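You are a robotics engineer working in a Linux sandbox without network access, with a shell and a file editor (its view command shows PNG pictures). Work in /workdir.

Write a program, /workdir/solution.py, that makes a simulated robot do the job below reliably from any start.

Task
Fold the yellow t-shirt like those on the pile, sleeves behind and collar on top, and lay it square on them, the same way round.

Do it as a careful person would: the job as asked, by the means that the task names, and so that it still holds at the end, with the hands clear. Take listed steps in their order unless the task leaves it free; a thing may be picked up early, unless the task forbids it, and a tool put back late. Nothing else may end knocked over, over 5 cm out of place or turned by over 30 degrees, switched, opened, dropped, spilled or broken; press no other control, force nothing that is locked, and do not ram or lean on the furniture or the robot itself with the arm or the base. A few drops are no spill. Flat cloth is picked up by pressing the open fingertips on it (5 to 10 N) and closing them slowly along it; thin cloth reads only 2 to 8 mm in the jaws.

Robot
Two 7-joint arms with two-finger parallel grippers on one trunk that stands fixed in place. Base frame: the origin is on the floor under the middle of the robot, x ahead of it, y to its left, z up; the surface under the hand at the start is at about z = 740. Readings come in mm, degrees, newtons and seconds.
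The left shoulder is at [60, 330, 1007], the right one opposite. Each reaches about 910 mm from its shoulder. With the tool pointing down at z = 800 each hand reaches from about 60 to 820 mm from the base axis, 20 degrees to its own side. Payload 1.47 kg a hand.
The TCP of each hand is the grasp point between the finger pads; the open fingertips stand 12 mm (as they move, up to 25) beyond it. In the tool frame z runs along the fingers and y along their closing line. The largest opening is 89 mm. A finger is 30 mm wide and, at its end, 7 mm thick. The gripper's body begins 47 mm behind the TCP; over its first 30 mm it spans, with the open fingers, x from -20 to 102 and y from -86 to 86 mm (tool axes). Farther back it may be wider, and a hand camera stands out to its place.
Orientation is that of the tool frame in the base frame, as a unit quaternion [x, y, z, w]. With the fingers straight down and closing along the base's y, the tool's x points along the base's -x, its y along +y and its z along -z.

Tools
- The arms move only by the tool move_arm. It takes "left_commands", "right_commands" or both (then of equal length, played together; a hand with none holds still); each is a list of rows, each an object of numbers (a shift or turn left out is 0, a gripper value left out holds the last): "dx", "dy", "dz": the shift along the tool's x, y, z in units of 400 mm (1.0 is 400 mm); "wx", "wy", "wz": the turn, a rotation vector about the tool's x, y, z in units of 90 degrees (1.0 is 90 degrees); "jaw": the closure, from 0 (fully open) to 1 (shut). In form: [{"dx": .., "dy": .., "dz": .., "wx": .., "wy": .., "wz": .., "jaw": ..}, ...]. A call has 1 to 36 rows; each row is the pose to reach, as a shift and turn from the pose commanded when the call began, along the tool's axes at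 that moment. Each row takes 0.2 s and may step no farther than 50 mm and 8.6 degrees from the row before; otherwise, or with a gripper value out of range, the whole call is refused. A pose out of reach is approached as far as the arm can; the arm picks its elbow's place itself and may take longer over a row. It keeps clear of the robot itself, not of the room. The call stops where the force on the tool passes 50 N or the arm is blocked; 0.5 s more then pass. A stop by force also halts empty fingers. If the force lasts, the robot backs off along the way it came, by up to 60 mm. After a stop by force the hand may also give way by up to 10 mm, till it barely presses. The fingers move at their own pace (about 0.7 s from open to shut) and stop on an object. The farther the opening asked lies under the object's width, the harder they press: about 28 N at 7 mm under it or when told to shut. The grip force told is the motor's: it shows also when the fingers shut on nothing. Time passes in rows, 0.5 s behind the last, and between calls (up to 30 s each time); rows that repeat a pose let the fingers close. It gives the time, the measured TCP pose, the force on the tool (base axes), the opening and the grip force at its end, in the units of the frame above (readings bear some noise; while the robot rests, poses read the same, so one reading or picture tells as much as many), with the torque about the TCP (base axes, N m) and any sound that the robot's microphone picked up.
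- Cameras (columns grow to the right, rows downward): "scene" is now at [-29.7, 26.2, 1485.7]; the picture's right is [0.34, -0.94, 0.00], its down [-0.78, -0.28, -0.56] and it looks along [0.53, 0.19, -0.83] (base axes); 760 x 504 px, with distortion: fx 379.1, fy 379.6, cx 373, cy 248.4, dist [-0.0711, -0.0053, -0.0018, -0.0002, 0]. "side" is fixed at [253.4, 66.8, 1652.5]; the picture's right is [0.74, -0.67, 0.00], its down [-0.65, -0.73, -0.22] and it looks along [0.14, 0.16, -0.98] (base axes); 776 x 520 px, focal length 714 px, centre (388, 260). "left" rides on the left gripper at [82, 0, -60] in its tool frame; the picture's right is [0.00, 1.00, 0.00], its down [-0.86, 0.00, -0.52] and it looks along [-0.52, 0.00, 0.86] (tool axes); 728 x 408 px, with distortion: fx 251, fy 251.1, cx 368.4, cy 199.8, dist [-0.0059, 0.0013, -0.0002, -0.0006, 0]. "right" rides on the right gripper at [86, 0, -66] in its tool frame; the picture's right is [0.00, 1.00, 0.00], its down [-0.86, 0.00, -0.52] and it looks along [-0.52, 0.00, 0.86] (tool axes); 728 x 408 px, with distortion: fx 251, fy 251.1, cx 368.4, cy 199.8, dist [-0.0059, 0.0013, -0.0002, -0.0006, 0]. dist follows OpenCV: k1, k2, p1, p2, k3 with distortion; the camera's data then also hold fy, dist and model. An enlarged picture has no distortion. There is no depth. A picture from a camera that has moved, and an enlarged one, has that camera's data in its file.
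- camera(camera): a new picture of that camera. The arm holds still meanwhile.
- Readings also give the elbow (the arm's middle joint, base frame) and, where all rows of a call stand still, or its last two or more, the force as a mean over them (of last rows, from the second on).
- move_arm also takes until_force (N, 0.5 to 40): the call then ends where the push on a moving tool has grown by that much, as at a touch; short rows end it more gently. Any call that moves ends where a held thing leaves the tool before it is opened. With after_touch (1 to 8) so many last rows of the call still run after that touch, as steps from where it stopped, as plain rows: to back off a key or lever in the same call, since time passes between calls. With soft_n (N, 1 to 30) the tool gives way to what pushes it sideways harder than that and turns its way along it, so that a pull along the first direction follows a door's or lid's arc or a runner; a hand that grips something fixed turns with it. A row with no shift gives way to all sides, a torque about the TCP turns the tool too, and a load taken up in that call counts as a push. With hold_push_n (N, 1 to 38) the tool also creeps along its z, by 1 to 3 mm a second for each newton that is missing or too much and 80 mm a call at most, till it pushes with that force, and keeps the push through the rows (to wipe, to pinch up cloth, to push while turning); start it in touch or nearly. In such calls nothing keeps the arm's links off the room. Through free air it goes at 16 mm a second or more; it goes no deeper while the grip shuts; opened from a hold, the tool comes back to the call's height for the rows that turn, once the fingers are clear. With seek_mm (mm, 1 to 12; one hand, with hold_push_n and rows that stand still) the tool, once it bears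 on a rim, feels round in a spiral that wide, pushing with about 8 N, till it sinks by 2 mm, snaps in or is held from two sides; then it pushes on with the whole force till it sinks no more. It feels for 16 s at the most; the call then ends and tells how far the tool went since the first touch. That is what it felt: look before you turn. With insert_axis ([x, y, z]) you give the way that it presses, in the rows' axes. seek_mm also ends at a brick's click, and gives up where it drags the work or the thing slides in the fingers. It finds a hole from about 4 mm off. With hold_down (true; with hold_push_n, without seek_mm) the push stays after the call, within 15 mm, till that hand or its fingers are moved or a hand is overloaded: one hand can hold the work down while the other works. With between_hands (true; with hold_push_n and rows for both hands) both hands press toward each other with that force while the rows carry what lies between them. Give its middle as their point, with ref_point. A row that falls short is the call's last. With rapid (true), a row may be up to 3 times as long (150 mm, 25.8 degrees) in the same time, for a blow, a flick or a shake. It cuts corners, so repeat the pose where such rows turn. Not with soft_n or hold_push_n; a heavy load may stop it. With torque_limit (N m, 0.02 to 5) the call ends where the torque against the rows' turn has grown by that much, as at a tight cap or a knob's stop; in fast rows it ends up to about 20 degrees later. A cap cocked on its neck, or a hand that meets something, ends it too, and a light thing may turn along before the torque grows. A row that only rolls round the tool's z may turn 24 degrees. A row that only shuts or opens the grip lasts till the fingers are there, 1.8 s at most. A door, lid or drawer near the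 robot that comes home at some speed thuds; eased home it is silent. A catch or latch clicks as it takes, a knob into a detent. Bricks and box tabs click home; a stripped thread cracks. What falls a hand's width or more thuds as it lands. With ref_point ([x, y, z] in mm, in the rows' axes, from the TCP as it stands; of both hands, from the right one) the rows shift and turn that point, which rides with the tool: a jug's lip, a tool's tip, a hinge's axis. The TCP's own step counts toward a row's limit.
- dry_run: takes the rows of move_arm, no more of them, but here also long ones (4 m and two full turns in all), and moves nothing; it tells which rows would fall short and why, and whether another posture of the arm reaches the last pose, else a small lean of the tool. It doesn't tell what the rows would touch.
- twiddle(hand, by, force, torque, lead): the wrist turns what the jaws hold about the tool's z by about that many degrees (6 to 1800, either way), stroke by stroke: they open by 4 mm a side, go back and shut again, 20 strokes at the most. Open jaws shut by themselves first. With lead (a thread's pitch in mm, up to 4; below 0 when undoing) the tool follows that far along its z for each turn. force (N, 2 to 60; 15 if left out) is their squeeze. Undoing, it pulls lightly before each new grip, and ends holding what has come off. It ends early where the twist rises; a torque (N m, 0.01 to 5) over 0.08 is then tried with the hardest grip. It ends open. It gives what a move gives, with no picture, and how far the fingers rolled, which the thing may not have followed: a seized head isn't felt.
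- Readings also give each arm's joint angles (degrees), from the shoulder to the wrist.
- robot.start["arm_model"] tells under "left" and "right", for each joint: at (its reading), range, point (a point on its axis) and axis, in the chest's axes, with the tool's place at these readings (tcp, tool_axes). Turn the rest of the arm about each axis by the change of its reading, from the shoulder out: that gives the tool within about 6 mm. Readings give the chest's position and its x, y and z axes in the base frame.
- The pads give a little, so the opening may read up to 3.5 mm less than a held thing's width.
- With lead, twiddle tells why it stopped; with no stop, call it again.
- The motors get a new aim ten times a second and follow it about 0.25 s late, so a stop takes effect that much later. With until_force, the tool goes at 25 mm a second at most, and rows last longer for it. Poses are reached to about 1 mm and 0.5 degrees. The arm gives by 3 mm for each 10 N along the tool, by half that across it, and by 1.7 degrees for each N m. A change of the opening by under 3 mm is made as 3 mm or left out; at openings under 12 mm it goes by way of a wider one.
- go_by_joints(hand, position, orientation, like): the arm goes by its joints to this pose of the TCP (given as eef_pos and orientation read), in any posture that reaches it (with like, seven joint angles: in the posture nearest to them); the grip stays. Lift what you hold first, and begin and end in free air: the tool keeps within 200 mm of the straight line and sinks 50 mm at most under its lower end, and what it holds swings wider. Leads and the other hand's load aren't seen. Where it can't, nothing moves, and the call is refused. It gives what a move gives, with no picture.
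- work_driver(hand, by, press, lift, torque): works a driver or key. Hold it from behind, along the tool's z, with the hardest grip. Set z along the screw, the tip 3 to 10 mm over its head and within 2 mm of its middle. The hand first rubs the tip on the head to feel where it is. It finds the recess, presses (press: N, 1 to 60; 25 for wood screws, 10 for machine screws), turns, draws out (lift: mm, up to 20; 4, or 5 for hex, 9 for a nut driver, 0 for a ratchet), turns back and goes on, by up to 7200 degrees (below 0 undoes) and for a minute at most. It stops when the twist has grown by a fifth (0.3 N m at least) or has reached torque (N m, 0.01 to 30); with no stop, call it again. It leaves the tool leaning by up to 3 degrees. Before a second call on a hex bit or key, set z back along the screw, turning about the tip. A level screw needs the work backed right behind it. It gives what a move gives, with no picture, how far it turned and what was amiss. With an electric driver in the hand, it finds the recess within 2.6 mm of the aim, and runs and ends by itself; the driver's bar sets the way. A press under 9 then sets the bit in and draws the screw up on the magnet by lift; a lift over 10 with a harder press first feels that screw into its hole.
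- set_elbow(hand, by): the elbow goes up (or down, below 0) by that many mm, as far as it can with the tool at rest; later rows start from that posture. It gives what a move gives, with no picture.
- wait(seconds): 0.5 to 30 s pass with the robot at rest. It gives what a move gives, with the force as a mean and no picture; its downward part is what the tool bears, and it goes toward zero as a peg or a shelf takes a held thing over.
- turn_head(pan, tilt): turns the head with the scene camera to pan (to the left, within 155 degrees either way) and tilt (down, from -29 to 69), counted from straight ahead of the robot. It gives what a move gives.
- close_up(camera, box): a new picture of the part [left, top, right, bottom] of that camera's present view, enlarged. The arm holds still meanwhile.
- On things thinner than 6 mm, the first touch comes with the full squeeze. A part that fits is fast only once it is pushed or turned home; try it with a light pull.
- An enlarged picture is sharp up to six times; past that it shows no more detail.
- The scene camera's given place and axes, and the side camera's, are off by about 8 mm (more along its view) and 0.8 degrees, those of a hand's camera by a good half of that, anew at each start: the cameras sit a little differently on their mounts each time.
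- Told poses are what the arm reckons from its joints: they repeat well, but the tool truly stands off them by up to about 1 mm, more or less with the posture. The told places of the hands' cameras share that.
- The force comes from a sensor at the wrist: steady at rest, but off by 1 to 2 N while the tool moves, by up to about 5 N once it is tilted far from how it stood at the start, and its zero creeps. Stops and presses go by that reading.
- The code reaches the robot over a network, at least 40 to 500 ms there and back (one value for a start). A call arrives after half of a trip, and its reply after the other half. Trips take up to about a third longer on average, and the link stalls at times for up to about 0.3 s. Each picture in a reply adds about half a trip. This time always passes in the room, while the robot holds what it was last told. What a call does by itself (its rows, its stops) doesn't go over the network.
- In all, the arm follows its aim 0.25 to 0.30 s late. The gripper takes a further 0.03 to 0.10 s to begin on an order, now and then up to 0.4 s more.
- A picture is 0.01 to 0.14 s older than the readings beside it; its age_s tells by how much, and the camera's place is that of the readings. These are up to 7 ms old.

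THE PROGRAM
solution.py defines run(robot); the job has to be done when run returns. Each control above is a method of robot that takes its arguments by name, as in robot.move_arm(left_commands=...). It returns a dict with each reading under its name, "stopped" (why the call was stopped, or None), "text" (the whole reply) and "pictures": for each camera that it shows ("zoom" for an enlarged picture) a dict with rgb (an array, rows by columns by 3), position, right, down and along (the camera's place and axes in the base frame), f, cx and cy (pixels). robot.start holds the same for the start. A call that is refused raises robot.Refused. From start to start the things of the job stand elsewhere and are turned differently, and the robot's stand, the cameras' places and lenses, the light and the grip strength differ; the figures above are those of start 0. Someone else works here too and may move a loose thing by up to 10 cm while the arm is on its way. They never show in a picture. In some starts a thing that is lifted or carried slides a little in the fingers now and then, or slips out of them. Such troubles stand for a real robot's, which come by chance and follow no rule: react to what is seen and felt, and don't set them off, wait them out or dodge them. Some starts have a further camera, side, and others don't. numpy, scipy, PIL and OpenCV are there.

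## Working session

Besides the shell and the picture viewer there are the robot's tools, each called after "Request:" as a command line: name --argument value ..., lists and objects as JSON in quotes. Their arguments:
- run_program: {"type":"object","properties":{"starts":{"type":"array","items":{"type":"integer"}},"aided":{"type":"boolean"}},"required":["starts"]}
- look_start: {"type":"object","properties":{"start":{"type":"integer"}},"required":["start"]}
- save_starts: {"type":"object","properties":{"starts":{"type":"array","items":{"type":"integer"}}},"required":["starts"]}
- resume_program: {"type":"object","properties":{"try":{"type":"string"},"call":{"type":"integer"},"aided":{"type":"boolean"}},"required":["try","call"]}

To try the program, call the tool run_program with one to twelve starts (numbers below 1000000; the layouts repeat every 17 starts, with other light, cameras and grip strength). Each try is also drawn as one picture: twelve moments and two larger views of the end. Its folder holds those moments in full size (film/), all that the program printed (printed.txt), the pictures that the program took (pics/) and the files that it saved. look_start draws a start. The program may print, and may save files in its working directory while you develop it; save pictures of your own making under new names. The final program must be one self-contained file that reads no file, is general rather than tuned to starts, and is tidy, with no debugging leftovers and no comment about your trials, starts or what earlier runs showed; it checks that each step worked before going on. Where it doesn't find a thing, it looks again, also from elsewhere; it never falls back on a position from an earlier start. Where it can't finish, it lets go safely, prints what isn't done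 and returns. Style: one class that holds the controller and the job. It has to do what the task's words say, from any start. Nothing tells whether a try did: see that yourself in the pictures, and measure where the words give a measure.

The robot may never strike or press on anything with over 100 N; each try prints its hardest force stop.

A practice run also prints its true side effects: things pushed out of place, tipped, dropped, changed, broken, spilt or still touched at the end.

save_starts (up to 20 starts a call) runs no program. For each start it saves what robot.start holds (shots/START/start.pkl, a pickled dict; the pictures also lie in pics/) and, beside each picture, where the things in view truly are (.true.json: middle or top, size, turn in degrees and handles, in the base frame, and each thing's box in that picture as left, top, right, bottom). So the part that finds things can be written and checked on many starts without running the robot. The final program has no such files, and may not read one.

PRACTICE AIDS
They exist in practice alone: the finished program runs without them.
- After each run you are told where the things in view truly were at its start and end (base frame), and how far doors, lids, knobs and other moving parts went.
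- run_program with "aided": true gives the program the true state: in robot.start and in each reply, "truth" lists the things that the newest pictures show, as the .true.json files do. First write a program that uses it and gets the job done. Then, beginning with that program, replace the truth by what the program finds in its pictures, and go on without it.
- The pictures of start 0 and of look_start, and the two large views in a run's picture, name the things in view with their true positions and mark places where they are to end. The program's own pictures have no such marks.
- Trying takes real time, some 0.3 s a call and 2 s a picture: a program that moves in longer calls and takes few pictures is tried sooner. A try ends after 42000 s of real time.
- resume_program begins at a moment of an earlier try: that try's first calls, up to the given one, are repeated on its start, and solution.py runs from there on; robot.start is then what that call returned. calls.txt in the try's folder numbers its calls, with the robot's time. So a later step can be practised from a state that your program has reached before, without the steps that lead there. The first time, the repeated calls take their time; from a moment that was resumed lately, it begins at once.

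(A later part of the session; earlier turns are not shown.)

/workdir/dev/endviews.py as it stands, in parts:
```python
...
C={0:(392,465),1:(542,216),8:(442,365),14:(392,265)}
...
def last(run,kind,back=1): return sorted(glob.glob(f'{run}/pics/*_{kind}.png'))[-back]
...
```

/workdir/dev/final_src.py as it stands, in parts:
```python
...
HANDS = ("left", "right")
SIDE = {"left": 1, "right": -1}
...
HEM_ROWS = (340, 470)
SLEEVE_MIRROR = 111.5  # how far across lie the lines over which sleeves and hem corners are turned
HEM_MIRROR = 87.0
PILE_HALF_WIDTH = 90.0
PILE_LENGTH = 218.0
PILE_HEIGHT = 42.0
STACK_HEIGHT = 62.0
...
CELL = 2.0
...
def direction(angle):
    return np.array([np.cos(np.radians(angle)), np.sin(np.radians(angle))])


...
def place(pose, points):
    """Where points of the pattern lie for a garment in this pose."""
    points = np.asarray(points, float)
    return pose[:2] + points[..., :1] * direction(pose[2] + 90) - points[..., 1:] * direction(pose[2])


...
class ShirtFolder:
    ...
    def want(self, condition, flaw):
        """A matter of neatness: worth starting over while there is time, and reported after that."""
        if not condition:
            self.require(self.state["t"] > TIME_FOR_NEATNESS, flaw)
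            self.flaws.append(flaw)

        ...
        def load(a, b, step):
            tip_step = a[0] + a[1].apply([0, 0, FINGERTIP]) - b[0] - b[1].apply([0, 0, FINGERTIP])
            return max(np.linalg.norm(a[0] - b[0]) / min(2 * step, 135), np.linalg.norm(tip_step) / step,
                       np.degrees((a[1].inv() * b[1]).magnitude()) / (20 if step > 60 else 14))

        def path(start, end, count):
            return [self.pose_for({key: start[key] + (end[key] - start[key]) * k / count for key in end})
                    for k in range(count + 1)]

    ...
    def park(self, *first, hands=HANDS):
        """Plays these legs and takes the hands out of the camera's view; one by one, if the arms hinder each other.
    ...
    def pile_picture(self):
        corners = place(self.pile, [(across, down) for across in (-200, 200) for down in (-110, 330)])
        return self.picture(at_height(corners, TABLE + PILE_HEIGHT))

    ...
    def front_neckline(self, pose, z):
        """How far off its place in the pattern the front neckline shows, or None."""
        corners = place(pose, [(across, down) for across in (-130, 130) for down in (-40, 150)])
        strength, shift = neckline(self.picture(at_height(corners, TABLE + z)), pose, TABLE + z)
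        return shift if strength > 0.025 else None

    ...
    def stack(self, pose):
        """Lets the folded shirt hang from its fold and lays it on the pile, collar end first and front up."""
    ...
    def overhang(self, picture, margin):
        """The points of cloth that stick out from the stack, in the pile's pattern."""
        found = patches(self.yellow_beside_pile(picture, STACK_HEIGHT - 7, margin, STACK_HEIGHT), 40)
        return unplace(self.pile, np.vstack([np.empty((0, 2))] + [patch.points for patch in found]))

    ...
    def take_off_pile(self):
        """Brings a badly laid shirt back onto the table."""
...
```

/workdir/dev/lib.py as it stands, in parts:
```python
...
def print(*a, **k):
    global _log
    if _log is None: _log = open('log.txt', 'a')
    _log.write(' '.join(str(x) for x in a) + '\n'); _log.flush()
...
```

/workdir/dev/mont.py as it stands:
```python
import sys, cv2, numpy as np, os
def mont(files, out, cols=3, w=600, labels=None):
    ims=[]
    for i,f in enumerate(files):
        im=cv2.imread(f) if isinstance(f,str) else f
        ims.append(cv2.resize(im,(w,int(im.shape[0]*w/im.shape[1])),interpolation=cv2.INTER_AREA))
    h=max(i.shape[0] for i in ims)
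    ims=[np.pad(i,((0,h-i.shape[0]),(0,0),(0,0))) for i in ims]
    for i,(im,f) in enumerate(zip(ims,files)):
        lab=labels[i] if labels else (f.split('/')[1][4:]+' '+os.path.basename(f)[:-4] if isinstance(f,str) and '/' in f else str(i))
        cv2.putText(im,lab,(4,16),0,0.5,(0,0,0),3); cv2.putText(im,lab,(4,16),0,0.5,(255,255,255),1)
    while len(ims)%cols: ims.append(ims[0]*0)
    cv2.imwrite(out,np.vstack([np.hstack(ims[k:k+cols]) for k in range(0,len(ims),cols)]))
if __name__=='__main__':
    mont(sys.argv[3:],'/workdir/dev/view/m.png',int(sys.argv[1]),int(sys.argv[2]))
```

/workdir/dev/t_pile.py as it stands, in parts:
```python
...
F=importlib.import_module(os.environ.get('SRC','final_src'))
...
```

```bash
cd /workdir && sed -n 760,1100p dev/final_src.py; echo ------; cat dev/exp_base.py dev/exp1.py
```

```text
        """Trades corners till the shirt lies with its hem stretched out free; gives the cloth and the hem's pose."""
        last = None
        for _ in range(7):
            self.hang_and_lay(350, max(self.front + 40, 330), dict.fromkeys(HANDS, -90))
            cloth = self.look()
            held_by_hem = self.width() < 340 and fit_outline(cloth, SHIRT_OUTLINE, range(150, 211, 6))[1] > 0.66
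            hem, square = fit_outline(cloth, HEM_OUTLINE, range(-30, 31, 6) if held_by_hem else range(72, 223, 6))
            if square > 0.78:
                self.go(*self.letting_go(HANDS))
                return cloth, hem
            corner = tip_of(cloth.points, direction(180))[0]
            last = OTHER[last] if last else min(HANDS, key=lambda hand: np.linalg.norm(self.tip(hand)[:2] - corner))
            twisted = [hand for hand in HANDS if abs(self.twist(hand)) > 95]
            if twisted:
                last = twisted[0]
                self.park(*self.letting_go([last]), hands=[last])
            else:
                self.go(*self.letting_go([last]))
            self.take_corner(last, cloth, direction(180))
        self.require(False, "the hem would not come to lie straight")

    def take_hem(self, cloth, hem):
        """Pinches both ends of the hem; where it points at the robot, the left hand takes the far one."""
        for _ in range(3):
            sideways = abs(wrap(hem[2] - 90)) < 45
            signs = sorted((-1, 1), key=lambda sign: -place(hem, (sign, 0))[0 if sideways else 1])
            edges = [edge_of(cloth.points, place(hem, (sign * 143, 60)), hem[2]) for sign in signs]
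            if all(edge is not None for edge in edges) and self.pinch(
                    {hand: self.grip_at(hand, edge - 10 * direction(hem[2]), hem[2], 0 if sideways else -90)
                     for hand, edge in zip(HANDS, edges)}, gap=36):
                return
            self.park(*self.letting_go(HANDS))
            cloth = self.look()
            hem, square = fit_outline(cloth, HEM_OUTLINE, hem[2] + np.arange(-30, 31, 6), near=hem)
            self.require(square > 0.7, "the hem no longer lies straight")
        self.require(False, "the pinches at the hem missed")

    def hem_sides(self):
        """Where the hands' cameras would point if the held hem ran from right to left."""
        return {hand: self.aim[hand]["side"] + 90 - self.bearing() for hand in HANDS}

    def release_hem(self):
        self.park(*self.letting_go(HANDS, dict.fromkeys(HANDS, 30 * direction(self.bearing() - 90))))

    def swap_hands(self, width):
        """Lays the hem down pointing at the robot, so that each hand can take the other's corner."""
        x, sides = max(self.front + 175, 480), self.hem_sides()

        def at(y, z, turn):
            return self.pair((x, y), width, z, 90 + turn, side={hand: sides[hand] + turn for hand in HANDS}, lean=(0, 0))

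        self.go(self.raised(HANDS, 50), {"step": 85, **at(-230, LENGTH + 10, 0)}, {"step": 60, **at(-210, 330, 50)},
                {"step": 60, **at(-100, 140, 70)}, {"step": 50, **at(0, 30, 90)}, at(20, 6, 90))
        self.require(self.holds(*HANDS), "the shirt slipped out of the fingers")
        self.release_hem()
        return self.look(), np.array([x, 35, 90.0])

    def look_at_spread(self, pose):
        """The cloth, its pose, the share of its outline that fits the pattern, and how far its shorter sleeve reaches."""
        cloth = self.look()
        pose, flat = fit_outline(cloth, SHIRT_OUTLINE, range(150, 223, 6), near=pose, spare=13)
        return cloth, pose, flat, min(self.margins(cloth, pose, SLEEVE_ROWS).values())

    def draw_sleeves(self, cloth, pose):
        """Pulls the sleeves gently apart till the shoulders lie taut."""
        spots = {hand: self.outermost(cloth, pose, hand, hand, SLEEVE_ROWS, -10) for hand in HANDS}
        grips = {hand: self.grip_at(hand, spot, pose[2] - SIDE[hand] * 100) for hand, spot in spots.items()}
        if self.pinch(grips, least=LIGHT_GRIP):
            ends = {hand: place(pose, (-SIDE[hand] * 229, max(104, unplace(pose, spot)[1] - 30)))
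                    for hand, spot in spots.items()}
            crowding = max(0, ends["left"][1] + 35 - self.pile_side())
            self.go({hand: dict(z=11) for hand in HANDS})
            self.go({"step": 4, **{hand: dict(xy=end - [0, crowding]) for hand, end in ends.items()}}, until_force=1.0)
        self.park(*self.letting_go(HANDS))

    def spread_out(self, cloth):
        """Gets the shirt to lie flat on its front with its collar to the robot; gives the cloth and its pose."""
        hem, square = fit_outline(cloth, HEM_OUTLINE)
        if square < 0.9 or abs(wrap(hem[2] + 90)) < 45:
            self.take_by_two_corners(cloth)
            cloth, hem = self.free_hem()
        free_end = max(self.front - 22, 295)
        slant = next((slant for slant in (0, 4, 8) if np.linalg.norm(
            [free_end, self.lane()] + LENGTH * direction(slant) - SHOULDER["left"][:2]) < REACH - 15), 12)
        for _ in range(4):
            self.take_hem(cloth, hem)
            width = self.width() + 10
            self.hang_and_lay(LENGTH - 18, free_end, self.hem_sides(), width, slant)
            pose, flat = fit_outline(self.look(), SHIRT_OUTLINE, range(150, 223, 6))
            if flat > 0.6 and self.front_neckline(pose, 4) is not None:
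                cloth, hem = self.swap_hands(width)
                continue
            side_known = flat > 0.6
            self.release_hem()
            cloth, pose, flat, sleeves = self.look_at_spread(pose)
            if flat > 0.6 and sleeves < 215:
                self.draw_sleeves(cloth, pose)
                cloth, pose, flat, sleeves = self.look_at_spread(pose)
            if flat > 0.8 and sleeves > 175 and (side_known or self.front_neckline(pose, 4) is None):
                return cloth, pose
            hem, square = fit_outline(cloth, HEM_OUTLINE, range(-30, 43, 6))
            self.require(square > 0.6 and flat > 0.45, "the shirt would not lie flat")
        self.require(False, "the shirt would not lie flat")

    # ---- folding ----

    def underpass(self, hand, xy, lean):
        """A grip that keeps the wrist low and away from the other arm."""
        side = azimuth(xy - SHOULDER[hand][:2]) + 25 * SIDE[hand]
        corner = np.array([13, -8]) @ direction(lean) if lean else 0
        return dict(xy=xy + corner * direction(side), side=side,
                    lean=lean * direction(side) - 6 * direction(side - 90 * SIDE[hand]))

    def side_move(self, cloth, pose, side, hand, rows):
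        """The grip with which a hand takes the hem's corner or the sleeve of one side, and the aim to which it takes it."""
        sign, sleeve = -SIDE[side], rows == SLEEVE_ROWS
        spot = self.outermost(cloth, pose, side, hand, rows if sleeve else (385, 415), -15 if sleeve else 0)
        across, down = unplace(pose, spot) * [sign, 1]
        if sleeve:
            across, z = 2 * SLEEVE_MIRROR - min(across + 10, 233), 12 if side == "left" else 17
        else:
            across, z = 2 * HEM_MIRROR - max(across, 143), 10
        end = dict(xy=place(pose, (sign * across, down)), z=z)
        if hand == side:
            return self.grip_at(hand, spot, pose[2] + sign * (100 if sleeve else 90), slack=70), end
        leans = UNDERPASS_LEANS[hand]
        return self.underpass(hand, spot, leans[0]), dict(end, **self.underpass(hand, end["xy"], leans[1]))

    def fold_side(self, cloth, pose, side):
        """Turns one side onto the back; its own hand takes the hem's corner, the other one the sleeve under that arm."""
        for attempt in range(5):
            parts = [rows for rows in (HEM_ROWS, SLEEVE_ROWS) if self.margins(cloth, pose, rows)[side] > 125]
            if not parts:
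                return cloth, pose
            self.require(attempt < 4, "a side would not stay folded")
            hands = [side, OTHER[side]][:len(parts) if attempt < 2 else 1]
            moves = {hand: self.side_move(cloth, pose, side, hand, rows) for hand, rows in zip(hands, parts)}
            sweep = None
            if self.pinch({hand: grip for hand, (grip, _) in moves.items()}, over=55, least=LIGHT_GRIP):
                ends = {hand: end for hand, (_, end) in moves.items()}
                if not self.turn_over(ends, 0.3):
                    for hand in reversed(hands):
                        self.turn_over({hand: ends[hand]}, 0.1)
                sweep = dict.fromkeys(hands, 25 * SIDE[side] * direction(pose[2] + 90))
            self.park(*self.letting_go(hands, sweep))
            cloth = self.look(6)
            pose = self.find_collar(cloth, pose)

    def fold_in_half(self, cloth, pose):
        """Brings the hem up to the shoulders."""
        for _ in range(3):
            across, down = unplace(pose, cloth.points).T
            grips = {}
            for hand in HANDS:
                outward = pose[2] - SIDE[hand] * 90
                lane = down[abs(SIDE[hand] * across + 55) < 12]
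                self.require(len(lane) > 100, "the shirt has shifted")
                edge = edge_of(cloth.points, place(pose, (0, np.percentile(lane, 99.5) - 20)), outward)
                self.require(edge is not None, "the shirt's edge is ragged")
                grips[hand] = self.grip_at(hand, edge - 9 * direction(outward), outward, tilt=10, slack=20)
            if self.pinch(grips, gap=34, thickness=12):
                break
            self.park(*self.letting_go(HANDS))
            cloth = self.look(6)
        self.require(self.holds(*HANDS), "the pinches at the hem missed")
        fold, loop = self.collar_end(cloth, pose) + PILE_LENGTH, 78
        ends = {}
        for hand in HANDS:
            across, down = unplace(pose, self.aim[hand]["xy"])
            ends[hand] = dict(xy=place(pose, (across + 4 * np.sign(across), 2 * fold - down + loop)), z=28)
        self.require(self.turn_over(ends, 0.38) and self.holds(*HANDS), "the hem slipped out of the fingers")
        self.park(*self.letting_go(HANDS))

    # ---- stacking ----

    def take_fold(self, pose):
        """Pinches the folded shirt at both ends of its fold; gives its length, and how far its collar lies to the left."""
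        gap, outward = 44, pose[2] + 180
        leans = splayed(-12 * direction(outward), pose[2] - 90)
        for _ in range(3):
            cloth = self.look(14)
            across, down = unplace(pose, cloth.points).T
            middle = np.percentile(across[down > down.max() - 50], [0.5, 99.5]).mean()
            edges = {hand: edge_of(cloth.points, place(pose, (middle - SIDE[hand] * 69, 100)), outward) for hand in HANDS}
            self.require(all(edge is not None for edge in edges.values()), "the folded shirt is too narrow")
            centre = (edges["left"] + edges["right"]) / 2
            length = unplace(pose, centre)[1] - self.collar_end(cloth, pose)
            aside = (self.find_collar(cloth, pose)[:2] - centre) @ unit(edges["left"] - edges["right"])
            self.want(198 < length < 234 and 165 < np.ptp(np.percentile(across, [0.2, 99.8])) < 219 and abs(aside) < 28,
                      "the folded shirt is not of the pile's shape")
            if self.pinch({hand: dict(xy=edge - (gap / 2 - 9) * direction(outward), side=pose[2] - 90, lean=leans[hand])
                           for hand, edge in edges.items()}, gap, thickness=20, push=8, least=4.2):
                return length, aside
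            self.park(*self.letting_go(HANDS))
        self.require(False, "the pinches at the fold missed")

    def over_pile(self, target, ahead, width, z, lean):
        """A leg that takes both hands over the pile, ahead of the pose of the shirt's fold, their fingers leaning ahead."""
        way, left = direction(target[2]), target[2] + 90
        return {"step": 32, **self.pair(target[:2] + ahead * way, width, PILE_HEIGHT + z, left,
                                        lean=splayed(lean * way, left), side=left)}

    def stack(self, pose):
        """Lets the folded shirt hang from its fold and lays it on the pile, collar end first and front up."""
        length, aside = self.take_fold(pose)
        width, bearing = self.width() + 9, self.bearing()
        start = (self.aim["left"]["xy"] + self.aim["right"]["xy"]) / 2
        hanging, toward = length - 5, direction(pose[2])
        upright = splayed((0, 0), bearing)
        self.go({"step": 35, **self.pair(start + 0.3 * hanging * toward, width, 0.55 * hanging, bearing)},
                *({"step": 35, **self.pair(start + 0.75 * hanging * toward, width, z, bearing, lean=upright)}
                  for z in (hanging, hanging + PILE_HEIGHT + 25)))
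        self.require(self.holds(*HANDS), "the folded shirt slipped out of the fingers")
        self.want(self.holds(*HANDS, least=3.5), "the layers came apart at the fold")
        self.track_pile(self.pile_picture())
        end = 91 + length / 2
        target = np.r_[place(self.pile, (0, end)), self.pile[2] - 1.5 - 0.17 * np.clip(aside, -25, 25)]
        self.on_pile = True
        arrived = self.go(self.over_pile(target, end + 32, width, hanging + 25, 0), {"rows": 8})
        self.require(self.holds(*HANDS), "the folded shirt slipped out of the fingers")
        self.require(arrived, "the hands did not get over the pile")
        self.go(*(self.over_pile(target, ahead, width, z, lean) for ahead, z, lean in
                  ((end + 32, hanging - 18, 0), (0.57 * hanging, 0.66 * hanging, 7), (16, 40, 18), (0, 12, 18))))
        self.park(*self.letting_go(HANDS, dict.fromkeys(HANDS, -16 * direction(target[2]))))

    def overhang(self, picture, margin):
        """The points of cloth that stick out from the stack, in the pile's pattern."""
        found = patches(self.yellow_beside_pile(picture, STACK_HEIGHT - 7, margin, STACK_HEIGHT), 40)
        return unplace(self.pile, np.vstack([np.empty((0, 2))] + [patch.points for patch in found]))

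    def check_stack(self):
        """Looks that the shirt lies square on the pile; the left hand's camera sees the side that the head can't."""
        beyond = self.overhang(self.pile_picture(), 12)
        self.want(np.sum(beyond[:, 0] <= PILE_HALF_WIDTH) * CELL ** 2 < 150, "the shirt sticks out over the pile")
        shift = self.front_neckline(self.pile, STACK_HEIGHT + 4)
        self.want(shift is not None and abs(shift[0]) <= 24 and abs(shift[1]) <= 22, "the collar is not in its place on top")
        left = self.pile[2] + 90
        self.go({"step": 130, "left": dict(xy=place(self.pile, (50, PILE_LENGTH / 2)), z=200, side=left,
                                           lean=12 * direction(left))}, {"rows": 1})
        beyond = self.overhang(self.call("camera", camera="left")["pictures"]["left"], 20)
        self.park(hands=["left"])
        self.want(np.sum(beyond[:, 0] > PILE_HALF_WIDTH) * CELL ** 2 < 100, "the shirt sticks out at the pile's left side")

    def take_off_pile(self):
        """Brings a badly laid shirt back onto the table."""
        for down in (170, 90):
            if self.loose_cloth(least=15000):
                self.on_pile = False
                return
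            self.draw_out("left", place(self.pile, (0, down)), 0, STACK_HEIGHT - 6)
            self.park(*self.letting_go(["left"]))

    # ---- the job ----

    def get_ready(self):
        """Checks the camera, and finds the pile and the table's edge."""
        self.go_by_joints("right", xy=(480, -480), z=135)
        self.go_by_joints("left", xy=(600, 200), z=165)
        self.mount = np.zeros(6)
        self.face(*HEAD_POSES[0])
        self.calibrate()
        self.park()
        for pan, tilt in HEAD_POSES:
            self.pile = self.find_pile(self.face(pan, tilt), 0.4)
            if self.pile is not None:
                self.pile = self.find_pile(self.pile_picture(), 0.55)
            if self.pile is not None:
                break
        self.require(self.pile is not None, "the pile is not to be seen")
        self.require(abs(wrap(self.pile[2])) < 60, "the pile is turned farther than the hands can follow")
        self.front = self.find_front_edge(self.face(*HEAD_POSES[0]))

    def attempt(self):
        self.flaws = []
        if self.front is None:
            self.get_ready()
        if self.on_pile:
            self.take_off_pile()
        cloth = self.look()
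        self.on_pile = False
        cloth, pose = self.spread_out(cloth)
        collar = pose
        for side in HANDS:
            cloth, collar = self.fold_side(cloth, collar, side)
        self.fold_in_half(cloth, pose)
        self.stack(pose)
        self.check_stack()

    def work(self):
        for _ in range(MOST_ATTEMPTS):
            try:
                self.attempt()
            except Exception as trouble:
                print(f"At {self.state['t']:.0f} s the work broke off: {trouble}.")
                self.clear_away()
                if self.state["t"] > TIME_FOR_ATTEMPTS or self.vain_searches > 2:
                    break
            else:
                print("The shirt lies folded on the pile" + "".join(f"; not done: {flaw}" for flaw in self.flaws) + ".")
                return
        print("Not done: the shirt is not folded and laid on the pile.")


def run(robot):
    ShirtFolder(robot).work()
------


import pickle
np.set_printoptions(precision=1, suppress=True, linewidth=200)
class Exp(ShirtFolder):
    k=0
    def snap(s,name):
        s.picture(); views={'head':s.pile_picture()}
        for side in s.sides:
            out=s.pile[2]+90*SIDE[side]
            s.go({"step":130,"left":dict(xy=place(s.pile,(50*SIDE[side],PILE_LENGTH/2)),z=200,side=out,lean=12*direction(out),gap=22)},{"rows":1})
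            views[side]=s.call("camera",camera="left")["pictures"]["left"]
        s.park(hands=["left"]); s.k+=1
        pickle.dump((views,s.pile),open(f'snap{s.k}_{name}.pkl','wb'))
    def show(s,*hands):
        print([(h,unplace(s.pile,s.tip(h)[:2]),round(s.tip(h)[2]-740),s.state[h+'_force']) for h in hands],s.state['stopped'])
    sides=('right',)
    def pat(s,hand,down):
        def at(across,z): return {hand:dict(xy=place(s.pile,(SIDE[hand]*across,down)),z=z,side=s.pile[2],lean=-10*SIDE[hand]*direction(s.pile[2]+90),gap=0)}
        s.go({"step":130,**at(150,130)},{"step":50,**at(150,26)},{"step":15,**at(106,28)},{"step":15,**at(104,45)},{"step":10,**at(92,47)},{"rows":1}); s.show(hand)
        s.park({"step":30,**at(115,75)},{"step":60,**at(120,130)},hands=[hand])
    def work(s):
        s.front=250; s.pile=np.array([546,366,0.5]); s.on_pile=True
        s.snap('before'); s.pat('right',60); s.snap('one'); s.pat('right',100); s.snap('two')
def run(robot): Exp(robot).work()
```

```bash
cd /workdir && cat dev/measure.py; echo -----; cat dev/snaps.py; echo -----; cat dev/endviews.py; echo ----; cat dev/t_pile.py; ls runs | tail -20; ls runs/025_start161
```

```text
"""Extent of the laid shirt from head and wrist silhouettes together, against the pile's true top shirt."""
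import sys,glob; sys.path.insert(0,'/workdir/dev')
from endviews import *
from scipy import ndimage
g=F.ShirtFolder.__new__(F.ShirtFolder); ims=[];ls=[]
print('start  beyond the true edge (mm): far near left right | size | bulge over own median edge L R | neck across')
for run in sorted(glob.glob(sys.argv[1])):
    n=int(run.split('start')[1]); c=np.array(C[n%17],float); true=np.r_[c,1.0]
    before=load(last(run,'zoom',3)); head=load(last(run,'zoom',2)); wrist=load(last(run,'left')); neckp=load(last(run,'zoom',1))
    pose=g.find_pile(before,0.55); seen=F.place(pose,(0,109)); shift=np.r_[c+[-3,1.2]-seen,0]
    head['position']=head['position']+shift; neckp['position']=neckp['position']+shift
    a,d=np.meshgrid(np.arange(-160.,161),np.arange(-160.,161),indexing='xy'); P=F.place(true,np.stack([-a,d],-1))
    hull=np.zeros(a.shape,bool)
    for z in range(788,809,4):
        H=F.yellow(F.resample(head,F.at_height(P,z))); w=F.resample(wrist,F.at_height(P,z))
        hsv=cv2.cvtColor(w,cv2.COLOR_RGB2HSV); dark=ndimage.binary_dilation(ndimage.binary_opening((hsv[...,2]<0.62*np.median(hsv[110:210,90:150,2]))&(hsv[...,1]<110)&(a>0),np.ones((5,5))),iterations=5)
        hull|=H&(F.yellow(w)|dark)
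    hull=ndimage.binary_opening(ndimage.binary_fill_holes(hull),np.ones((3,3))); lab,_=ndimage.label(hull); hull=lab==lab[160,100]
    far,near,left,right=-d[hull].min(),d[hull].max(),-a[hull].min(),a[hull].max()
    rows=[r for r in range(321) if hull[r].sum()>150]; L=np.array([-a[r][hull[r]].min() for r in rows]); R=np.array([a[r][hull[r]].max() for r in rows])
    s,sh=F.neckline(neckp,np.r_[F.place(true,(0,-109)),1.0],806)
    print(n,*[f'{v:5.0f}' for v in (far-114.5,near-114.5,left-94.5,right-94.5)],'|',f'{far+near:.0f} x {left+right:.0f} (median width {np.median(L+R):.0f})','|',f'{L.max()-np.median(L):3.0f} {R.max()-np.median(R):3.0f}','|',f'{sh[0]-(np.median(L)-np.median(R))/2:4.0f}')
    im=F.resample(head,F.at_height(P,800))[...,::-1].copy(); cs,_=cv2.findContours(hull.astype(np.uint8),cv2.RETR_EXTERNAL,cv2.CHAIN_APPROX_NONE); cv2.drawContours(im,cs,-1,(0,255,0),1)
    for m,col in((0,(255,0,0)),(25,(0,0,255))): cv2.rectangle(im,(int(160-94.5-m),int(160-114.5-m)),(int(160+94.5+m),int(160+114.5+m)),col,1)
    ims.append(im); ls.append(str(n))
mont(ims,'dev/view/m.png',4,372,ls)
-----
import sys,glob,os,pickle; sys.path.insert(0,'/workdir/dev')
from endviews import *
ims=[];ls=[];cols=0
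for run in sys.argv[1:]:
  n=int(run.split('start')[1]); c=np.array(C[n%17],float)
  for f in sorted(glob.glob(run+'/snap*.pkl')):
    views,pile=pickle.load(open(f,'rb')); cols=len(views)
    for k,p in views.items():
        ims.append(cv2.resize(p['rgb'][...,::-1],(558,372)) [:,93:465].copy() if k=='head' else show(p,c,794)); ls.append(f'{n} {os.path.basename(f)[4:-4]} {k}')
mont(ims,'dev/view/m.png',cols*2 if cols==2 else cols,372,ls)
-----
import sys,glob,os; sys.path.insert(0,'/workdir/dev')
from t_pile import F,load,np,cv2
from mont import mont
C={0:(392,465),1:(542,216),8:(442,365),14:(392,265)}
for ks,c in(((2,3,5,9),(442,215)),((4,6,12),(492,266)),((7,13,15),(392,215)),((10,11,16),(592,265))):
    for k in ks: C[k]=c
def last(run,kind,back=1): return sorted(glob.glob(f'{run}/pics/*_{kind}.png'))[-back]
def show(p,c,z,h=155,k=1.2):
    grid=np.stack(np.meshgrid(c[0]+h-np.arange(2*h*k)/k,c[1]+h-np.arange(2*h*k)/k,indexing='ij'),-1)
    im=F.resample(p,F.at_height(grid,z))[:,:,::-1].copy(); px=lambda P:(int((c[1]+h-P[1])*k),int((c[0]+h-P[0])*k))
    for m,col in((0,(255,0,0)),(25,(0,0,255)),(-25,(0,0,255))): cv2.rectangle(im,px((c[0]+114.5+m,c[1]+94.5+m)),px((c[0]-114.5-m,c[1]-94.5-m)),col,1)
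    return im
if __name__=='__main__':
    ims=[];ls=[]
    for run in sorted(glob.glob(sys.argv[1])):
        n=int(run.split('start')[1]); c=np.array(C[n%17],float)
        ims.append(show(load(last(run,'left')),c,794)); ls.append(f'{n} wrist')
    mont(ims,'dev/view/m.png',4,372,ls)
    ims=[];ls=[]
    for run in sorted(glob.glob(sys.argv[1])):
        ims.append(load(last(run,'zoom',2))['rgb'][:,:,::-1].copy()); ls.append(run.split('start')[1])
    mont(ims,'dev/view/m2.png',4,450,ls)
----
import sys, glob, json, re, pickle, os
import numpy as np, cv2
sys.path.insert(0,'dev')
import importlib
F=importlib.import_module(os.environ.get('SRC','final_src'))
def load(png):
    d=json.load(open(png[:-4]+'.json')); p={k:(np.array(v) if isinstance(v,list) else v) for k,v in d.items()}
    p['rgb']=cv2.imread(png)[...,::-1].copy(); return p
def ready(run):
    for l in open(run+'/log.txt'):
        if l.startswith('   ready'):
            v=[float(x) for x in re.findall(r'-?\d+\.?\d*(?:e-?\d+)?',l)]
            return np.array(v[:6]),np.array(v[6:9]),v[9]
def scene(run):
    c=sorted(glob.glob(run+'/pics/*_scene.png'))
    c=[x for x in c if int(os.path.basename(x)[:3])>10]
    return c[0]
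if __name__=='__main__':
  for run in sorted(sum([glob.glob(a) for a in sys.argv[1:]],[])):
    r=ready(run)
    if r is None: continue
    mount,pile,front=r
    pic=F.remounted(load(scene(run)),mount)
    eye,top=pic['position'],F.TABLE+F.PILE_HEIGHT-6
    foot=lambda pts: eye[:2]+(pts-eye[:2])*(eye[2]-top)/(eye[2]-F.TABLE-10)
    out=[]
    for patch in F.patches(F.yellow(F.resample(pic,F.table_grid(top))),25000):
        o=[]
        for a in (0,90,180,270):
            pose,share=F.fit_outline(patch,F.FOLDED_OUTLINE,range(a-42,a+43,6),None,foot)
            s,sh=F.neckline(pic,pose,top+4)
            o.append(f'{F.wrap(pose[2]):4.0f} {share:.2f} {s:.3f} {sh[0]:3d},{sh[1]:3d}')
        out.append(f'{patch.area:6.0f} '+' | '.join(o))
    print(run[5:].ljust(13),('\n'+' '*14).join(out))
023_start143
023_start144
023_start146
023_start147
023_start150
023_start151
023_start152
024_start153
024_start154
024_start155
024_start157
024_start158
024_start160
024_start161
024_start162
024_start163
024_start165
024_start166
024_start169
025_start161
calls.txt
film
film.png
pics
printed.txt
snap1_before.pkl
snap2_one.pkl
snap3_two.pkl
solution.py
```

```bash
cd /workdir && cat dev/ghost2.py; echo ----; cat dev/ghost3.py; tail -12 runs/024_start153/calls.txt; tail -8 runs/024_start161/calls.txt
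```

```text
"""Runs solution.py's motions on the kinematic stand-in, with made-up sightings."""
import sys,os,json,inspect; sys.path[:0]=['/workdir','/workdir/dev']; os.makedirs('/tmp/f',exist_ok=True); os.chdir('/tmp/f')
from solution import *; import fake
np.set_printoptions(precision=0,suppress=True,linewidth=200)
def polygon(P):
    m=np.zeros((len(GRID_X),len(GRID_Y)),np.uint8); cv2.fillPoly(m,[((np.array(P)-[GRID_X[0],GRID_Y[0]])/CELL)[:,::-1].round().astype(np.int32)],1); return patches(m>0)[0]
def sym(*h): return list(h)+[(-a,d) for a,d in h[::-1]]
T=sym(*COLLAR,(127,41),(240,103),(192,187),(157,180),(155,440))
class Ghost(ShirtFolder):
    lays=necks=sides=flats=checks=0; took={}; verbose=False
    def call(s,control,**kw):
        who=[f.function for f in inspect.stack()[1:6] if f.function not in('go','park','call','pinch')][:2]
        try: r=super().call(control,**kw)
        except s.robot.Refused as e: print('REFUSED',who,e); raise
        if 'SHORT' in r['text'] and control!='wait': print(who,r['text'].count('SHORT'),r['text'].split('\n')[0])
        if s.verbose and control=='move_arm' and 'stack' in who: print('   ',[(s.tip(h),np.array(r[h+'_joint angles'])) for h in HANDS])
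        return r
    def calibrate(s): pass
    def find_pile(s,p,least=0,near=None): c=[x for x in s.state['truth'] if 'folded' in x['name']][0]['centre']; return np.array([c[0]+105,c[1],1.])
    def find_front_edge(s,p): return s.pile[0]-297
    def loose_cloth(s,z=4,least=0): s.lc=getattr(s,'lc',0)+1; return s.lc%2==0
    def holds(s,*hands,least=0): return all(s.aim[h]['gap']==0 and s.took.get(h) for h in hands)
    def pinch(s,spots,*a,**k):
        s.took=dict(s.took,**{h:True for h in spots}); r=super().pinch(spots,*a,**k); s.state.update({h+'_finger_gap':6 for h in spots}); return r
    def front_neckline(s,pose,z):
        if z>20: s.checks+=1; return np.zeros(2) if s.checks>1 else None
        s.necks+=1; return np.zeros(2) if s.necks==1 else None
    def overhang(s,*a): return np.empty((0,2))
    def attempt(s): s.lays=s.sides=s.flats=0; super().attempt()
    def look(s,z=4):
        name=inspect.stack()[1].function; l=s.aim['left']['xy']; r=s.aim['right']['xy']; sl=s.bearing()-90 if s.holds(*HANDS) else getattr(s,'sl',0); s.sl=sl; pose=np.array([max(s.front-8,279),s.lane()-sl,180.+sl])
        if name=='attempt': c=place(s.pile,(-270,110)); return polygon([c+direction(a)*(125 if a==150 else 85) for a in range(0,360,15)])
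        if name=='take_by_two_corners': return polygon([l,l+[-100,-300],l+[-280,-380],l+[-200,-120]] if s.holds('left') else [r,r+[-100,300],r+[-280,380],r+[-200,120]])
        if name=='swap_hands': x=max(s.front+175,480); return polygon([(x-155,32),(x+155,32),(x+155,-200),(x-155,-200)])
        if name=='free_hem':
            s.lays+=1
            return polygon([l,r,r+[-300,130]]) if s.lays==1 else polygon(place(np.array([l[0]-340,s.lane(),180]),sym((155,0),(155,270),(240,270),(240,340))))
        if name=='spread_out': return polygon(place(pose,T))
        if name=='look_at_spread':
            s.flats+=1
            return polygon(place(pose,T if s.flats>1 else sym(*COLLAR,(127,41),(185,150),(157,180),(155,440))))
        if name=='fold_side':
            s.sides+=1
            if s.sides==1: return polygon(place(pose,T[:len(T)//2]+[(-85,440),(-90,25),(-54,8),(-42,0),(-25,13)]))
        return polygon(place(pose,sym(*COLLAR,(90,25),(85,440 if name=='fold_side' else 216))))
for a in sys.argv[1:]:
    print('=====',a); g=Ghost(fake.Fake(int(a))); g.verbose=True; g.work(); print('t',g.state['t'])
----
"""Runs solution.py's motions on the kinematic stand-in, with made-up sightings."""
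import sys,os,json,inspect; sys.path[:0]=['/workdir','/workdir/dev']; os.makedirs('/tmp/f',exist_ok=True); os.chdir('/tmp/f')
from solution import *; import fake
np.set_printoptions(precision=0,suppress=True,linewidth=200)
def polygon(P):
    m=np.zeros((len(GRID_X),len(GRID_Y)),np.uint8); cv2.fillPoly(m,[((np.array(P)-[GRID_X[0],GRID_Y[0]])/CELL)[:,::-1].round().astype(np.int32)],1); return patches(m>0)[0]
def sym(*h): return list(h)+[(-a,d) for a,d in h[::-1]]
T=sym(*COLLAR,(127,41),(240,103),(192,187),(157,180),(155,440))
class Ghost(ShirtFolder):
    lays=necks=sides=flats=checks=0; took={}; verbose=False
    def call(s,control,**kw):
        who=[f.function for f in inspect.stack()[1:6] if f.function not in('go','park','call','pinch')][:2]
        try: r=super().call(control,**kw)
        except s.robot.Refused as e: print('REFUSED',who,e); raise
        if 'SHORT' in r['text'] and control!='wait': print(who,r['text'].count('SHORT'),r['text'].split('\n')[0])
        if s.verbose and control=='move_arm' and 'stack' in who: print('   ',[(s.tip(h),np.array(r[h+'_joint angles'])) for h in HANDS])
        return r
    def calibrate(s): pass
    def find_pile(s,p,least=0,near=None): c=[x for x in s.state['truth'] if 'folded' in x['name']][0]['centre']; return np.array([c[0]+105,c[1],1.])
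    def find_front_edge(s,p): return s.pile[0]-297
    def loose_cloth(s,z=4,least=0): s.lc=getattr(s,'lc',0)+1; return s.lc%2==0
    def holds(s,*hands,least=0): return all(s.aim[h]['gap']==0 and s.took.get(h) for h in hands)
    def pinch(s,spots,*a,**k):
        s.took=dict(s.took,**{h:True for h in spots}); r=super().pinch(spots,*a,**k); s.state.update({h+'_finger_gap':6 for h in spots}); return r
    def front_neckline(s,pose,z):
        if z>20: s.checks+=1; return np.zeros(2) if s.checks>1 else None
        s.necks+=1; return np.zeros(2) if s.necks==1 else None
    def overhang(s,*a): return np.empty((0,2))
    def attempt(s): s.lays=s.sides=s.flats=0; super().attempt()
    def look(s,z=4):
        name=inspect.stack()[1].function; l=s.aim['left']['xy']; r=s.aim['right']['xy']; sl=s.bearing()-90 if s.holds(*HANDS) else getattr(s,'sl',0); s.sl=sl; pose=np.array([max(s.front-8,279),s.lane()-sl,180.+sl])
        if name=='attempt': c=place(s.pile,(-270,110)); return polygon([c+direction(a)*(125 if a==150 else 85) for a in range(0,360,15)])
        if name=='take_by_two_corners': return polygon([l,l+[-100,-300],l+[-280,-380],l+[-200,-120]] if s.holds('left') else [r,r+[-100,300],r+[-280,380],r+[-200,120]])
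        if name=='swap_hands': x=max(s.front+175,480); return polygon([(x-155,32),(x+155,32),(x+155,-200),(x-155,-200)])
        if name=='free_hem':
            s.lays+=1
            return polygon([l,r,r+[-300,130]]) if s.lays==1 else polygon(place(np.array([l[0]-340,s.lane(),180]),sym((155,0),(155,270),(240,270),(240,340))))
        if name=='spread_out': return polygon(place(pose,T))
        if name=='look_at_spread':
            s.flats+=1
            return polygon(place(pose,T if s.flats>1 else sym(*COLLAR,(127,41),(185,150),(157,180),(155,440))))
        if name=='fold_side':
            s.sides+=1
            if s.sides==1: return polygon(place(pose,T[:len(T)//2]+[(-85,440),(-90,25),(-54,8),(-42,0),(-25,13)]))
        return polygon(place(pose,sym(*COLLAR,(90,25),(85,440 if name=='fold_side' else 216))))

class Slip(Ghost):
    n=0
    def go(s,*legs,**o):
        r=super().go(*legs,**o); who=inspect.stack()[1].function
        if who=='put_down': print('  put_down',r,[(s.tip(h)-[0,0,740],s.aim[h]['lean'],s.twist(h)) for h in HANDS])
        if (who=='hang_and_lay' and max(s.aim[h]['z'] for h in HANDS)>300 and s.n<len(s.plan_)) :
            k=s.plan_[s.n]; s.n+=1
            if k: s.took=dict(s.took,**{k:False})
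        return r
for a in sys.argv[1:]:
    print('=====',a); g=Slip(fake.Fake(int(a))); g.plan_=['left','right',None,None,'left',None,None,'right']; g.work(); print('t',g.state['t'])
66 153.8 s wait
67 156.8 s move_arm
68 157.3 s close_up
69 163.8 s move_arm
70 167.6 s move_arm
71 172.2 s move_arm
72 175.6 s go_by_joints
73 176.1 s close_up
74 177.0 s close_up
75 180.1 s move_arm
76 180.6 s camera
77 182.8 s move_arm
71 155.1 s move_arm
72 158.6 s move_arm
73 162.1 s move_arm
74 162.3 s close_up
75 162.8 s close_up
76 165.5 s move_arm
77 165.8 s camera
78 168.4 s move_arm
```

```bash
cd /workdir && python3 dev/measure.py 'runs/024_*'
```

```text
start  beyond the true edge (mm): far near left right | size | bulge over own median edge L R | neck across
153     6    -2    18    26 | 234 x 233 (median width 213) |  14   9 |   -8
154    -6     0     0     8 | 224 x 198 (median width 189) |   2   7 |   -3
155    -0     4    10     8 | 233 x 207 (median width 193) |   5   8 |   30
157    -4    -6     2    12 | 219 x 202 (median width 189) |   5   8 |   12
158    -2    10     4    -2 | 236 x 191 (median width 181) |   4   5 |    7
160    -0     4     8     4 | 233 x 201 (median width 188) |   5   7 |   -8
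161    -0     0     8    30 | 229 x 228 (median width 214) |   2  11 |   -4
162    -0    14    14     4 | 242 x 207 (median width 197) |   7   3 |   -0
163     2    16     8    10 | 247 x 207 (median width 199) |   4   5 |   -1
165     2     8     8     4 | 239 x 200 (median width 190) |   3   7 |   -4
166     2    14    12    16 | 244 x 217 (median width 200) |   8  10 |   -6
169   -10    10    -0    16 | 228 x 204 (median width 195) |   2   6 |   -0
```

View /workdir/dev/view/m.png

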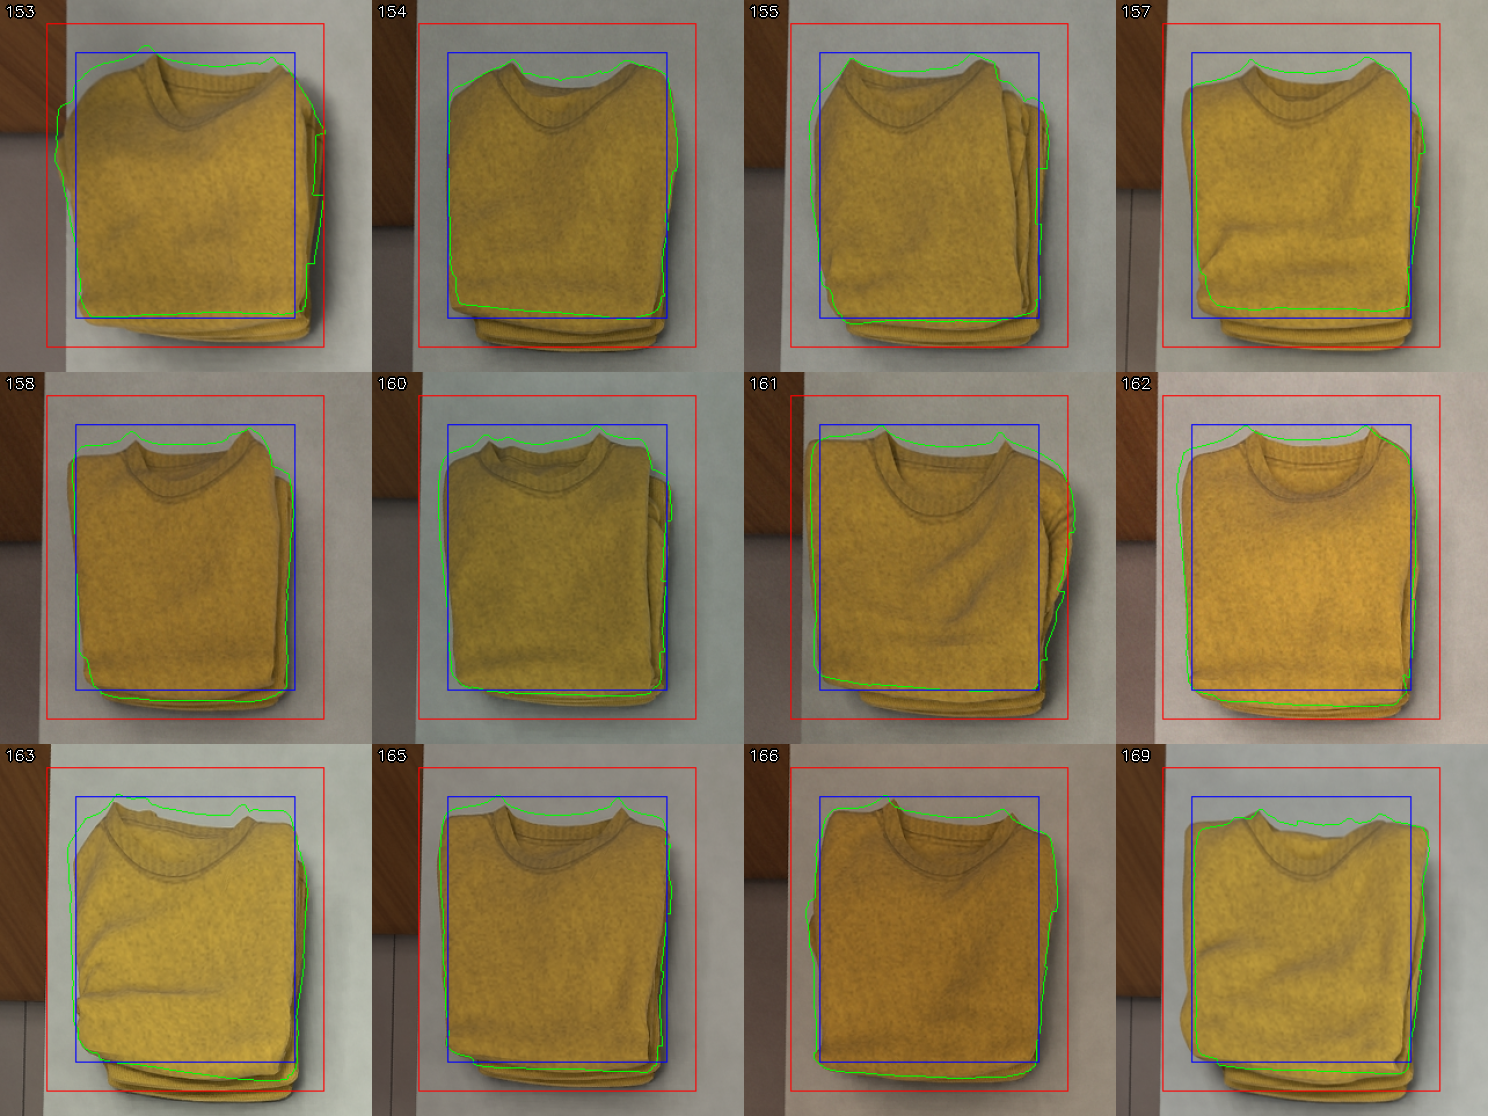

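```bash
cd /workdir && python3 - <<'EOF'
s=open('dev/final_src.py').read()
old=s[s.index('    def check_stack(self):'):s.index('    def take_off_pile(self):')]
new='''    def bulge(self, side):
        """How far the stack reaches out on one side, and in which row; the left hand's camera looks down along it."""
        outward = self.pile[2] + 90 * SIDE[side]
        self.go({"step": 130, "left": dict(xy=place(self.pile, (50 * SIDE[side], PILE_LENGTH / 2)), z=200, side=outward,
                                           lean=12 * direction(outward))}, {"rows": 1})
        across, down = (self.overhang(self.call("camera", camera="left")["pictures"]["left"], 0) * [SIDE[side], 1]).T
        if np.sum(across > PILE_HALF_WIDTH) < 20:
            return PILE_HALF_WIDTH, 0
        reach = np.sort(across)[-10]
        return reach, np.median(down[across > reach - 4])

    def pat(self, hand, down):
        """Tucks in what hangs over the pile on this hand's side, with the flat of its shut fingers."""
        def at(beyond, z, step):
            xy = place(self.pile, (SIDE[hand] * (PILE_HALF_WIDTH + beyond), np.clip(down, 25, PILE_LENGTH - 25)))
            return {"step": step, hand: dict(xy=xy, z=PILE_HEIGHT + z, side=self.pile[2], gap=0,
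                                             lean=-10 * SIDE[hand] * direction(self.pile[2] + 90))}

        self.go(at(60, 90, 130), at(60, -16, 50), at(16, -14, 15), at(14, 3, 15), at(2, 5, 10), {"rows": 1})
        self.park(at(25, 33, 30), at(30, 90, 60), hands=[hand])

    def square_up(self):
        """Pats the shirt's sides in till they are flush with the pile."""
        for rounds_left in (3, 2, 1, 0):
            bulges = {side: self.bulge(side) for side in HANDS}
            self.park(hands=["left"])
            loose = [side for side in HANDS if 16 < bulges[side][0] - PILE_HALF_WIDTH < 50]
            if not (loose and rounds_left):
                break
            for side in loose:
                self.pat(side, bulges[side][1])
        for side in HANDS:
            self.want(bulges[side][0] - PILE_HALF_WIDTH < 24, f"the shirt sticks out at the pile's {side} side")

    def check_stack(self):
        """Looks that the shirt's ends lie on the pile, and its collar in the middle on top."""
        beyond = self.overhang(self.pile_picture(), 12)
        self.want(np.sum(abs(beyond[:, 0]) <= PILE_HALF_WIDTH) * CELL ** 2 < 150, "the shirt sticks out over the pile's end")
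        shift = self.front_neckline(self.pile, STACK_HEIGHT + 4)
        self.want(shift is not None and abs(shift[0]) <= 24 and abs(shift[1]) <= 22, "the collar is not in its place on top")

'''
s=s.replace(old,new).replace("        self.stack(pose)\n        self.check_stack()","        self.stack(pose)\n        self.square_up()\n        self.check_stack()")
open('dev/final_src.py','w').write(s)
EOF
cat > dev/t_bulge.py <<'EOF'
import sys,glob,pickle; sys.path.insert(0,'/workdir/dev')
from endviews import *
class G(F.ShirtFolder):
    def __init__(s,pile,pic): s.pile=pile; s.pic=pic; s.front=pile[0]-297
    def go(s,*a,**k): pass
    def call(s,*a,**k): return {'pictures':{'left':s.pic}}
for run in sorted(glob.glob('runs/024_*')):
    n=int(run.split('start')[1]); c=np.array(C[n%17],float)
    pic=load(last(run,'left'))
    print(n,np.round(G(np.r_[c+[105,1.8],1.0],pic).bulge('left'),1))
for f in sorted(glob.glob('runs/025*/snap*.pkl')):
    v,pile=pickle.load(open(f,'rb')); print(f,np.round(G(pile,v['right']).bulge('right'),1))
EOF
python3 dev/t_bulge.py; awk 'length>125' dev/final_src.py
```

```text
153 [110.6  71.1]
154 [90.  0.]
155 [108.4  67.1]
157 [90.  0.]
158 [90.  0.]
160 [111.6  38.1]
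161 [102.1  73.3]
162 [106.5  57.2]
163 [102.2  69.2]
165 [100.9  61.3]
166 [104.9 110.2]
169 [90.  0.]
runs/025_start161/snap1_before.pkl [117.6  65. ]
runs/025_start161/snap2_one.pkl [111.1  83. ]
runs/025_start161/snap3_two.pkl [107.7  54.9]
```

```bash
cd /workdir && python3 - <<'EOF'
s=open('dev/final_src.py').read()
old=s[s.index('    def bulge(self, side):'):s.index('    def pat(self, hand, down):')]
new='''    def side_views(self):
        """How far the stack reaches out on each side, and in which row; the left hand's camera looks down along each."""
        reach, row = dict.fromkeys(HANDS, PILE_HALF_WIDTH), dict.fromkeys(HANDS, PILE_LENGTH / 2)
        for side in HANDS:
            outward = self.pile[2] + 90 * SIDE[side]
            self.go({"step": 130, "left": dict(xy=place(self.pile, (50 * SIDE[side], PILE_LENGTH / 2)), z=200,
                                               side=outward, lean=12 * direction(outward), gap=22)}, {"rows": 1})
            points = self.overhang(self.call("camera", camera="left")["pictures"]["left"], -15) * [SIDE[side], 1]
            across, down = points[abs(points[:, 0] - PILE_HALF_WIDTH - 25) < 45].T
            if len(across) > 100:
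                reach[side] = np.sort(across)[-10]
                row[side] = np.median(down[across > reach[side] - 4])
        self.park(hands=["left"])
        return reach, row

'''
s=s.replace(old,new)
old=s[s.index('    def square_up(self):'):s.index('    def check_stack(self):')]
new='''    def square_up(self, bare):
        """Pats the shirt's sides in till they reach little farther than those of the bare pile did."""
        for rounds_left in (3, 2, 1, 0):
            reach, row = self.side_views()
            over = {side: reach[side] - np.clip(bare[side], PILE_HALF_WIDTH - 5, PILE_HALF_WIDTH + 15) for side in HANDS}
            loose = [side for side in HANDS if 11 < over[side] < 45]
            if not (loose and rounds_left):
                break
            for side in loose:
                self.pat(side, row[side])
        self.want(max(over.values()) < 22 and sum(over.values()) < 30, "the shirt sticks out over the pile's side")

'''
s=s.replace(old,new).replace("        self.stack(pose)\n        self.square_up()\n","        bare, _ = self.side_views()\n        self.stack(pose)\n        self.square_up(bare)\n")
s=s.replace("SLEEVE_MIRROR = 111.5","SLEEVE_MIRROR = 109.0")
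open('dev/final_src.py','w').write(s)
EOF
awk 'length>125' dev/final_src.py; cp dev/final_src.py solution.py
python3 - <<'EOF'
s=open('/workdir/dev/ghost2.py').read()
s=s.replace("    def overhang(s,*a): return np.empty((0,2))","""    views=0
    def overhang(s,p,margin):
        if margin>0: return np.empty((0,2))
        s.views+=1; w=115 if s.views in (3,4,5,6) else 95
        return np.array([(a,d) for a in range(-w,w,2) for d in range(0,218,2) if abs(a)<95 or abs(d-(30 if s.views<5 else 190))<20],float)""")
open('/workdir/dev/ghost2.py','w').write(s)
EOF
python3 dev/ghost2.py 0 1 7 8 10 14 | grep -v "^    \["
```

```text
===== 0
At 195 s the work broke off: the collar is not in its place on top.
The shirt lies folded on the pile.
t 338.4
===== 1
At 194 s the work broke off: the collar is not in its place on top.
The shirt lies folded on the pile.
t 337.6
===== 7
At 192 s the work broke off: the collar is not in its place on top.
The shirt lies folded on the pile.
t 334.4
===== 8
At 194 s the work broke off: the collar is not in its place on top.
The shirt lies folded on the pile.
t 336.8
===== 10
At 195 s the work broke off: the collar is not in its place on top.
The shirt lies folded on the pile.
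t 339.4
===== 14
At 193 s the work broke off: the collar is not in its place on top.
The shirt lies folded on the pile.
t 335.6
```

```bash
cd /workdir && python3 - <<'EOF'
import sys,glob; sys.path.insert(0,'dev')
import cv2
from mont import mont
ims=[];ls=[]
for r in ('024_start153','024_start161','024_start163','024_start169'):
    ims.append(cv2.imread(f'runs/{r}/pics/000_scene.png')); ls.append(r)
    ims.append(cv2.imread(sorted(glob.glob(f'runs/{r}/pics/*_left.png'))[-1])); ls.append(r+' left')
mont(ims,'dev/view/m.png',2,700,ls)
EOF
ls shots | head -30; python3 -c "
import json,glob
for f in sorted(glob.glob('/workdir/shots/0/pics/*scene*.true.json')): print(open(f).read())"
```

```text
0
1
10
11
12
13
14
15
16
2
3
4
5
6
7
8
9
{"time_s": 0.0, "things": [{"name": "yellow t-shirt", "centre": [432.0, 152.0, 770.0], "corners": [[344.0, 147.0, 781.0], [482.0, 36.0, 742.0], [534.0, 182.0, 741.0], [370.0, 252.0, 745.0]], "top_z": 844.0, "own_corners": [[400.0, 146.0, 751.0], [424.0, 136.0, 741.0], [473.0, 57.0, 741.0], [430.0, 255.0, 742.0]], "lies_open": 0.22, "neck": [481.0, 160.0, 742.0], "box": [340, 219, 445, 291]}, {"name": "folded yellow t-shirt", "centre": [392.0, 465.0, 771.0], "size": [189.0, 229.0, 21.0], "yaw": -89.0, "tilt": 0, "foot_top_z": [761.0, 782.0], "box": [243, 189, 313, 274]}, {"name": "folded yellow t-shirt", "centre": [402.0, 469.0, 750.0], "size": [189.0, 229.0, 21.0], "yaw": -91.0, "tilt": 0, "foot_top_z": [738.0, 762.0], "box": [267, 214, 313, 276]}]}
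```

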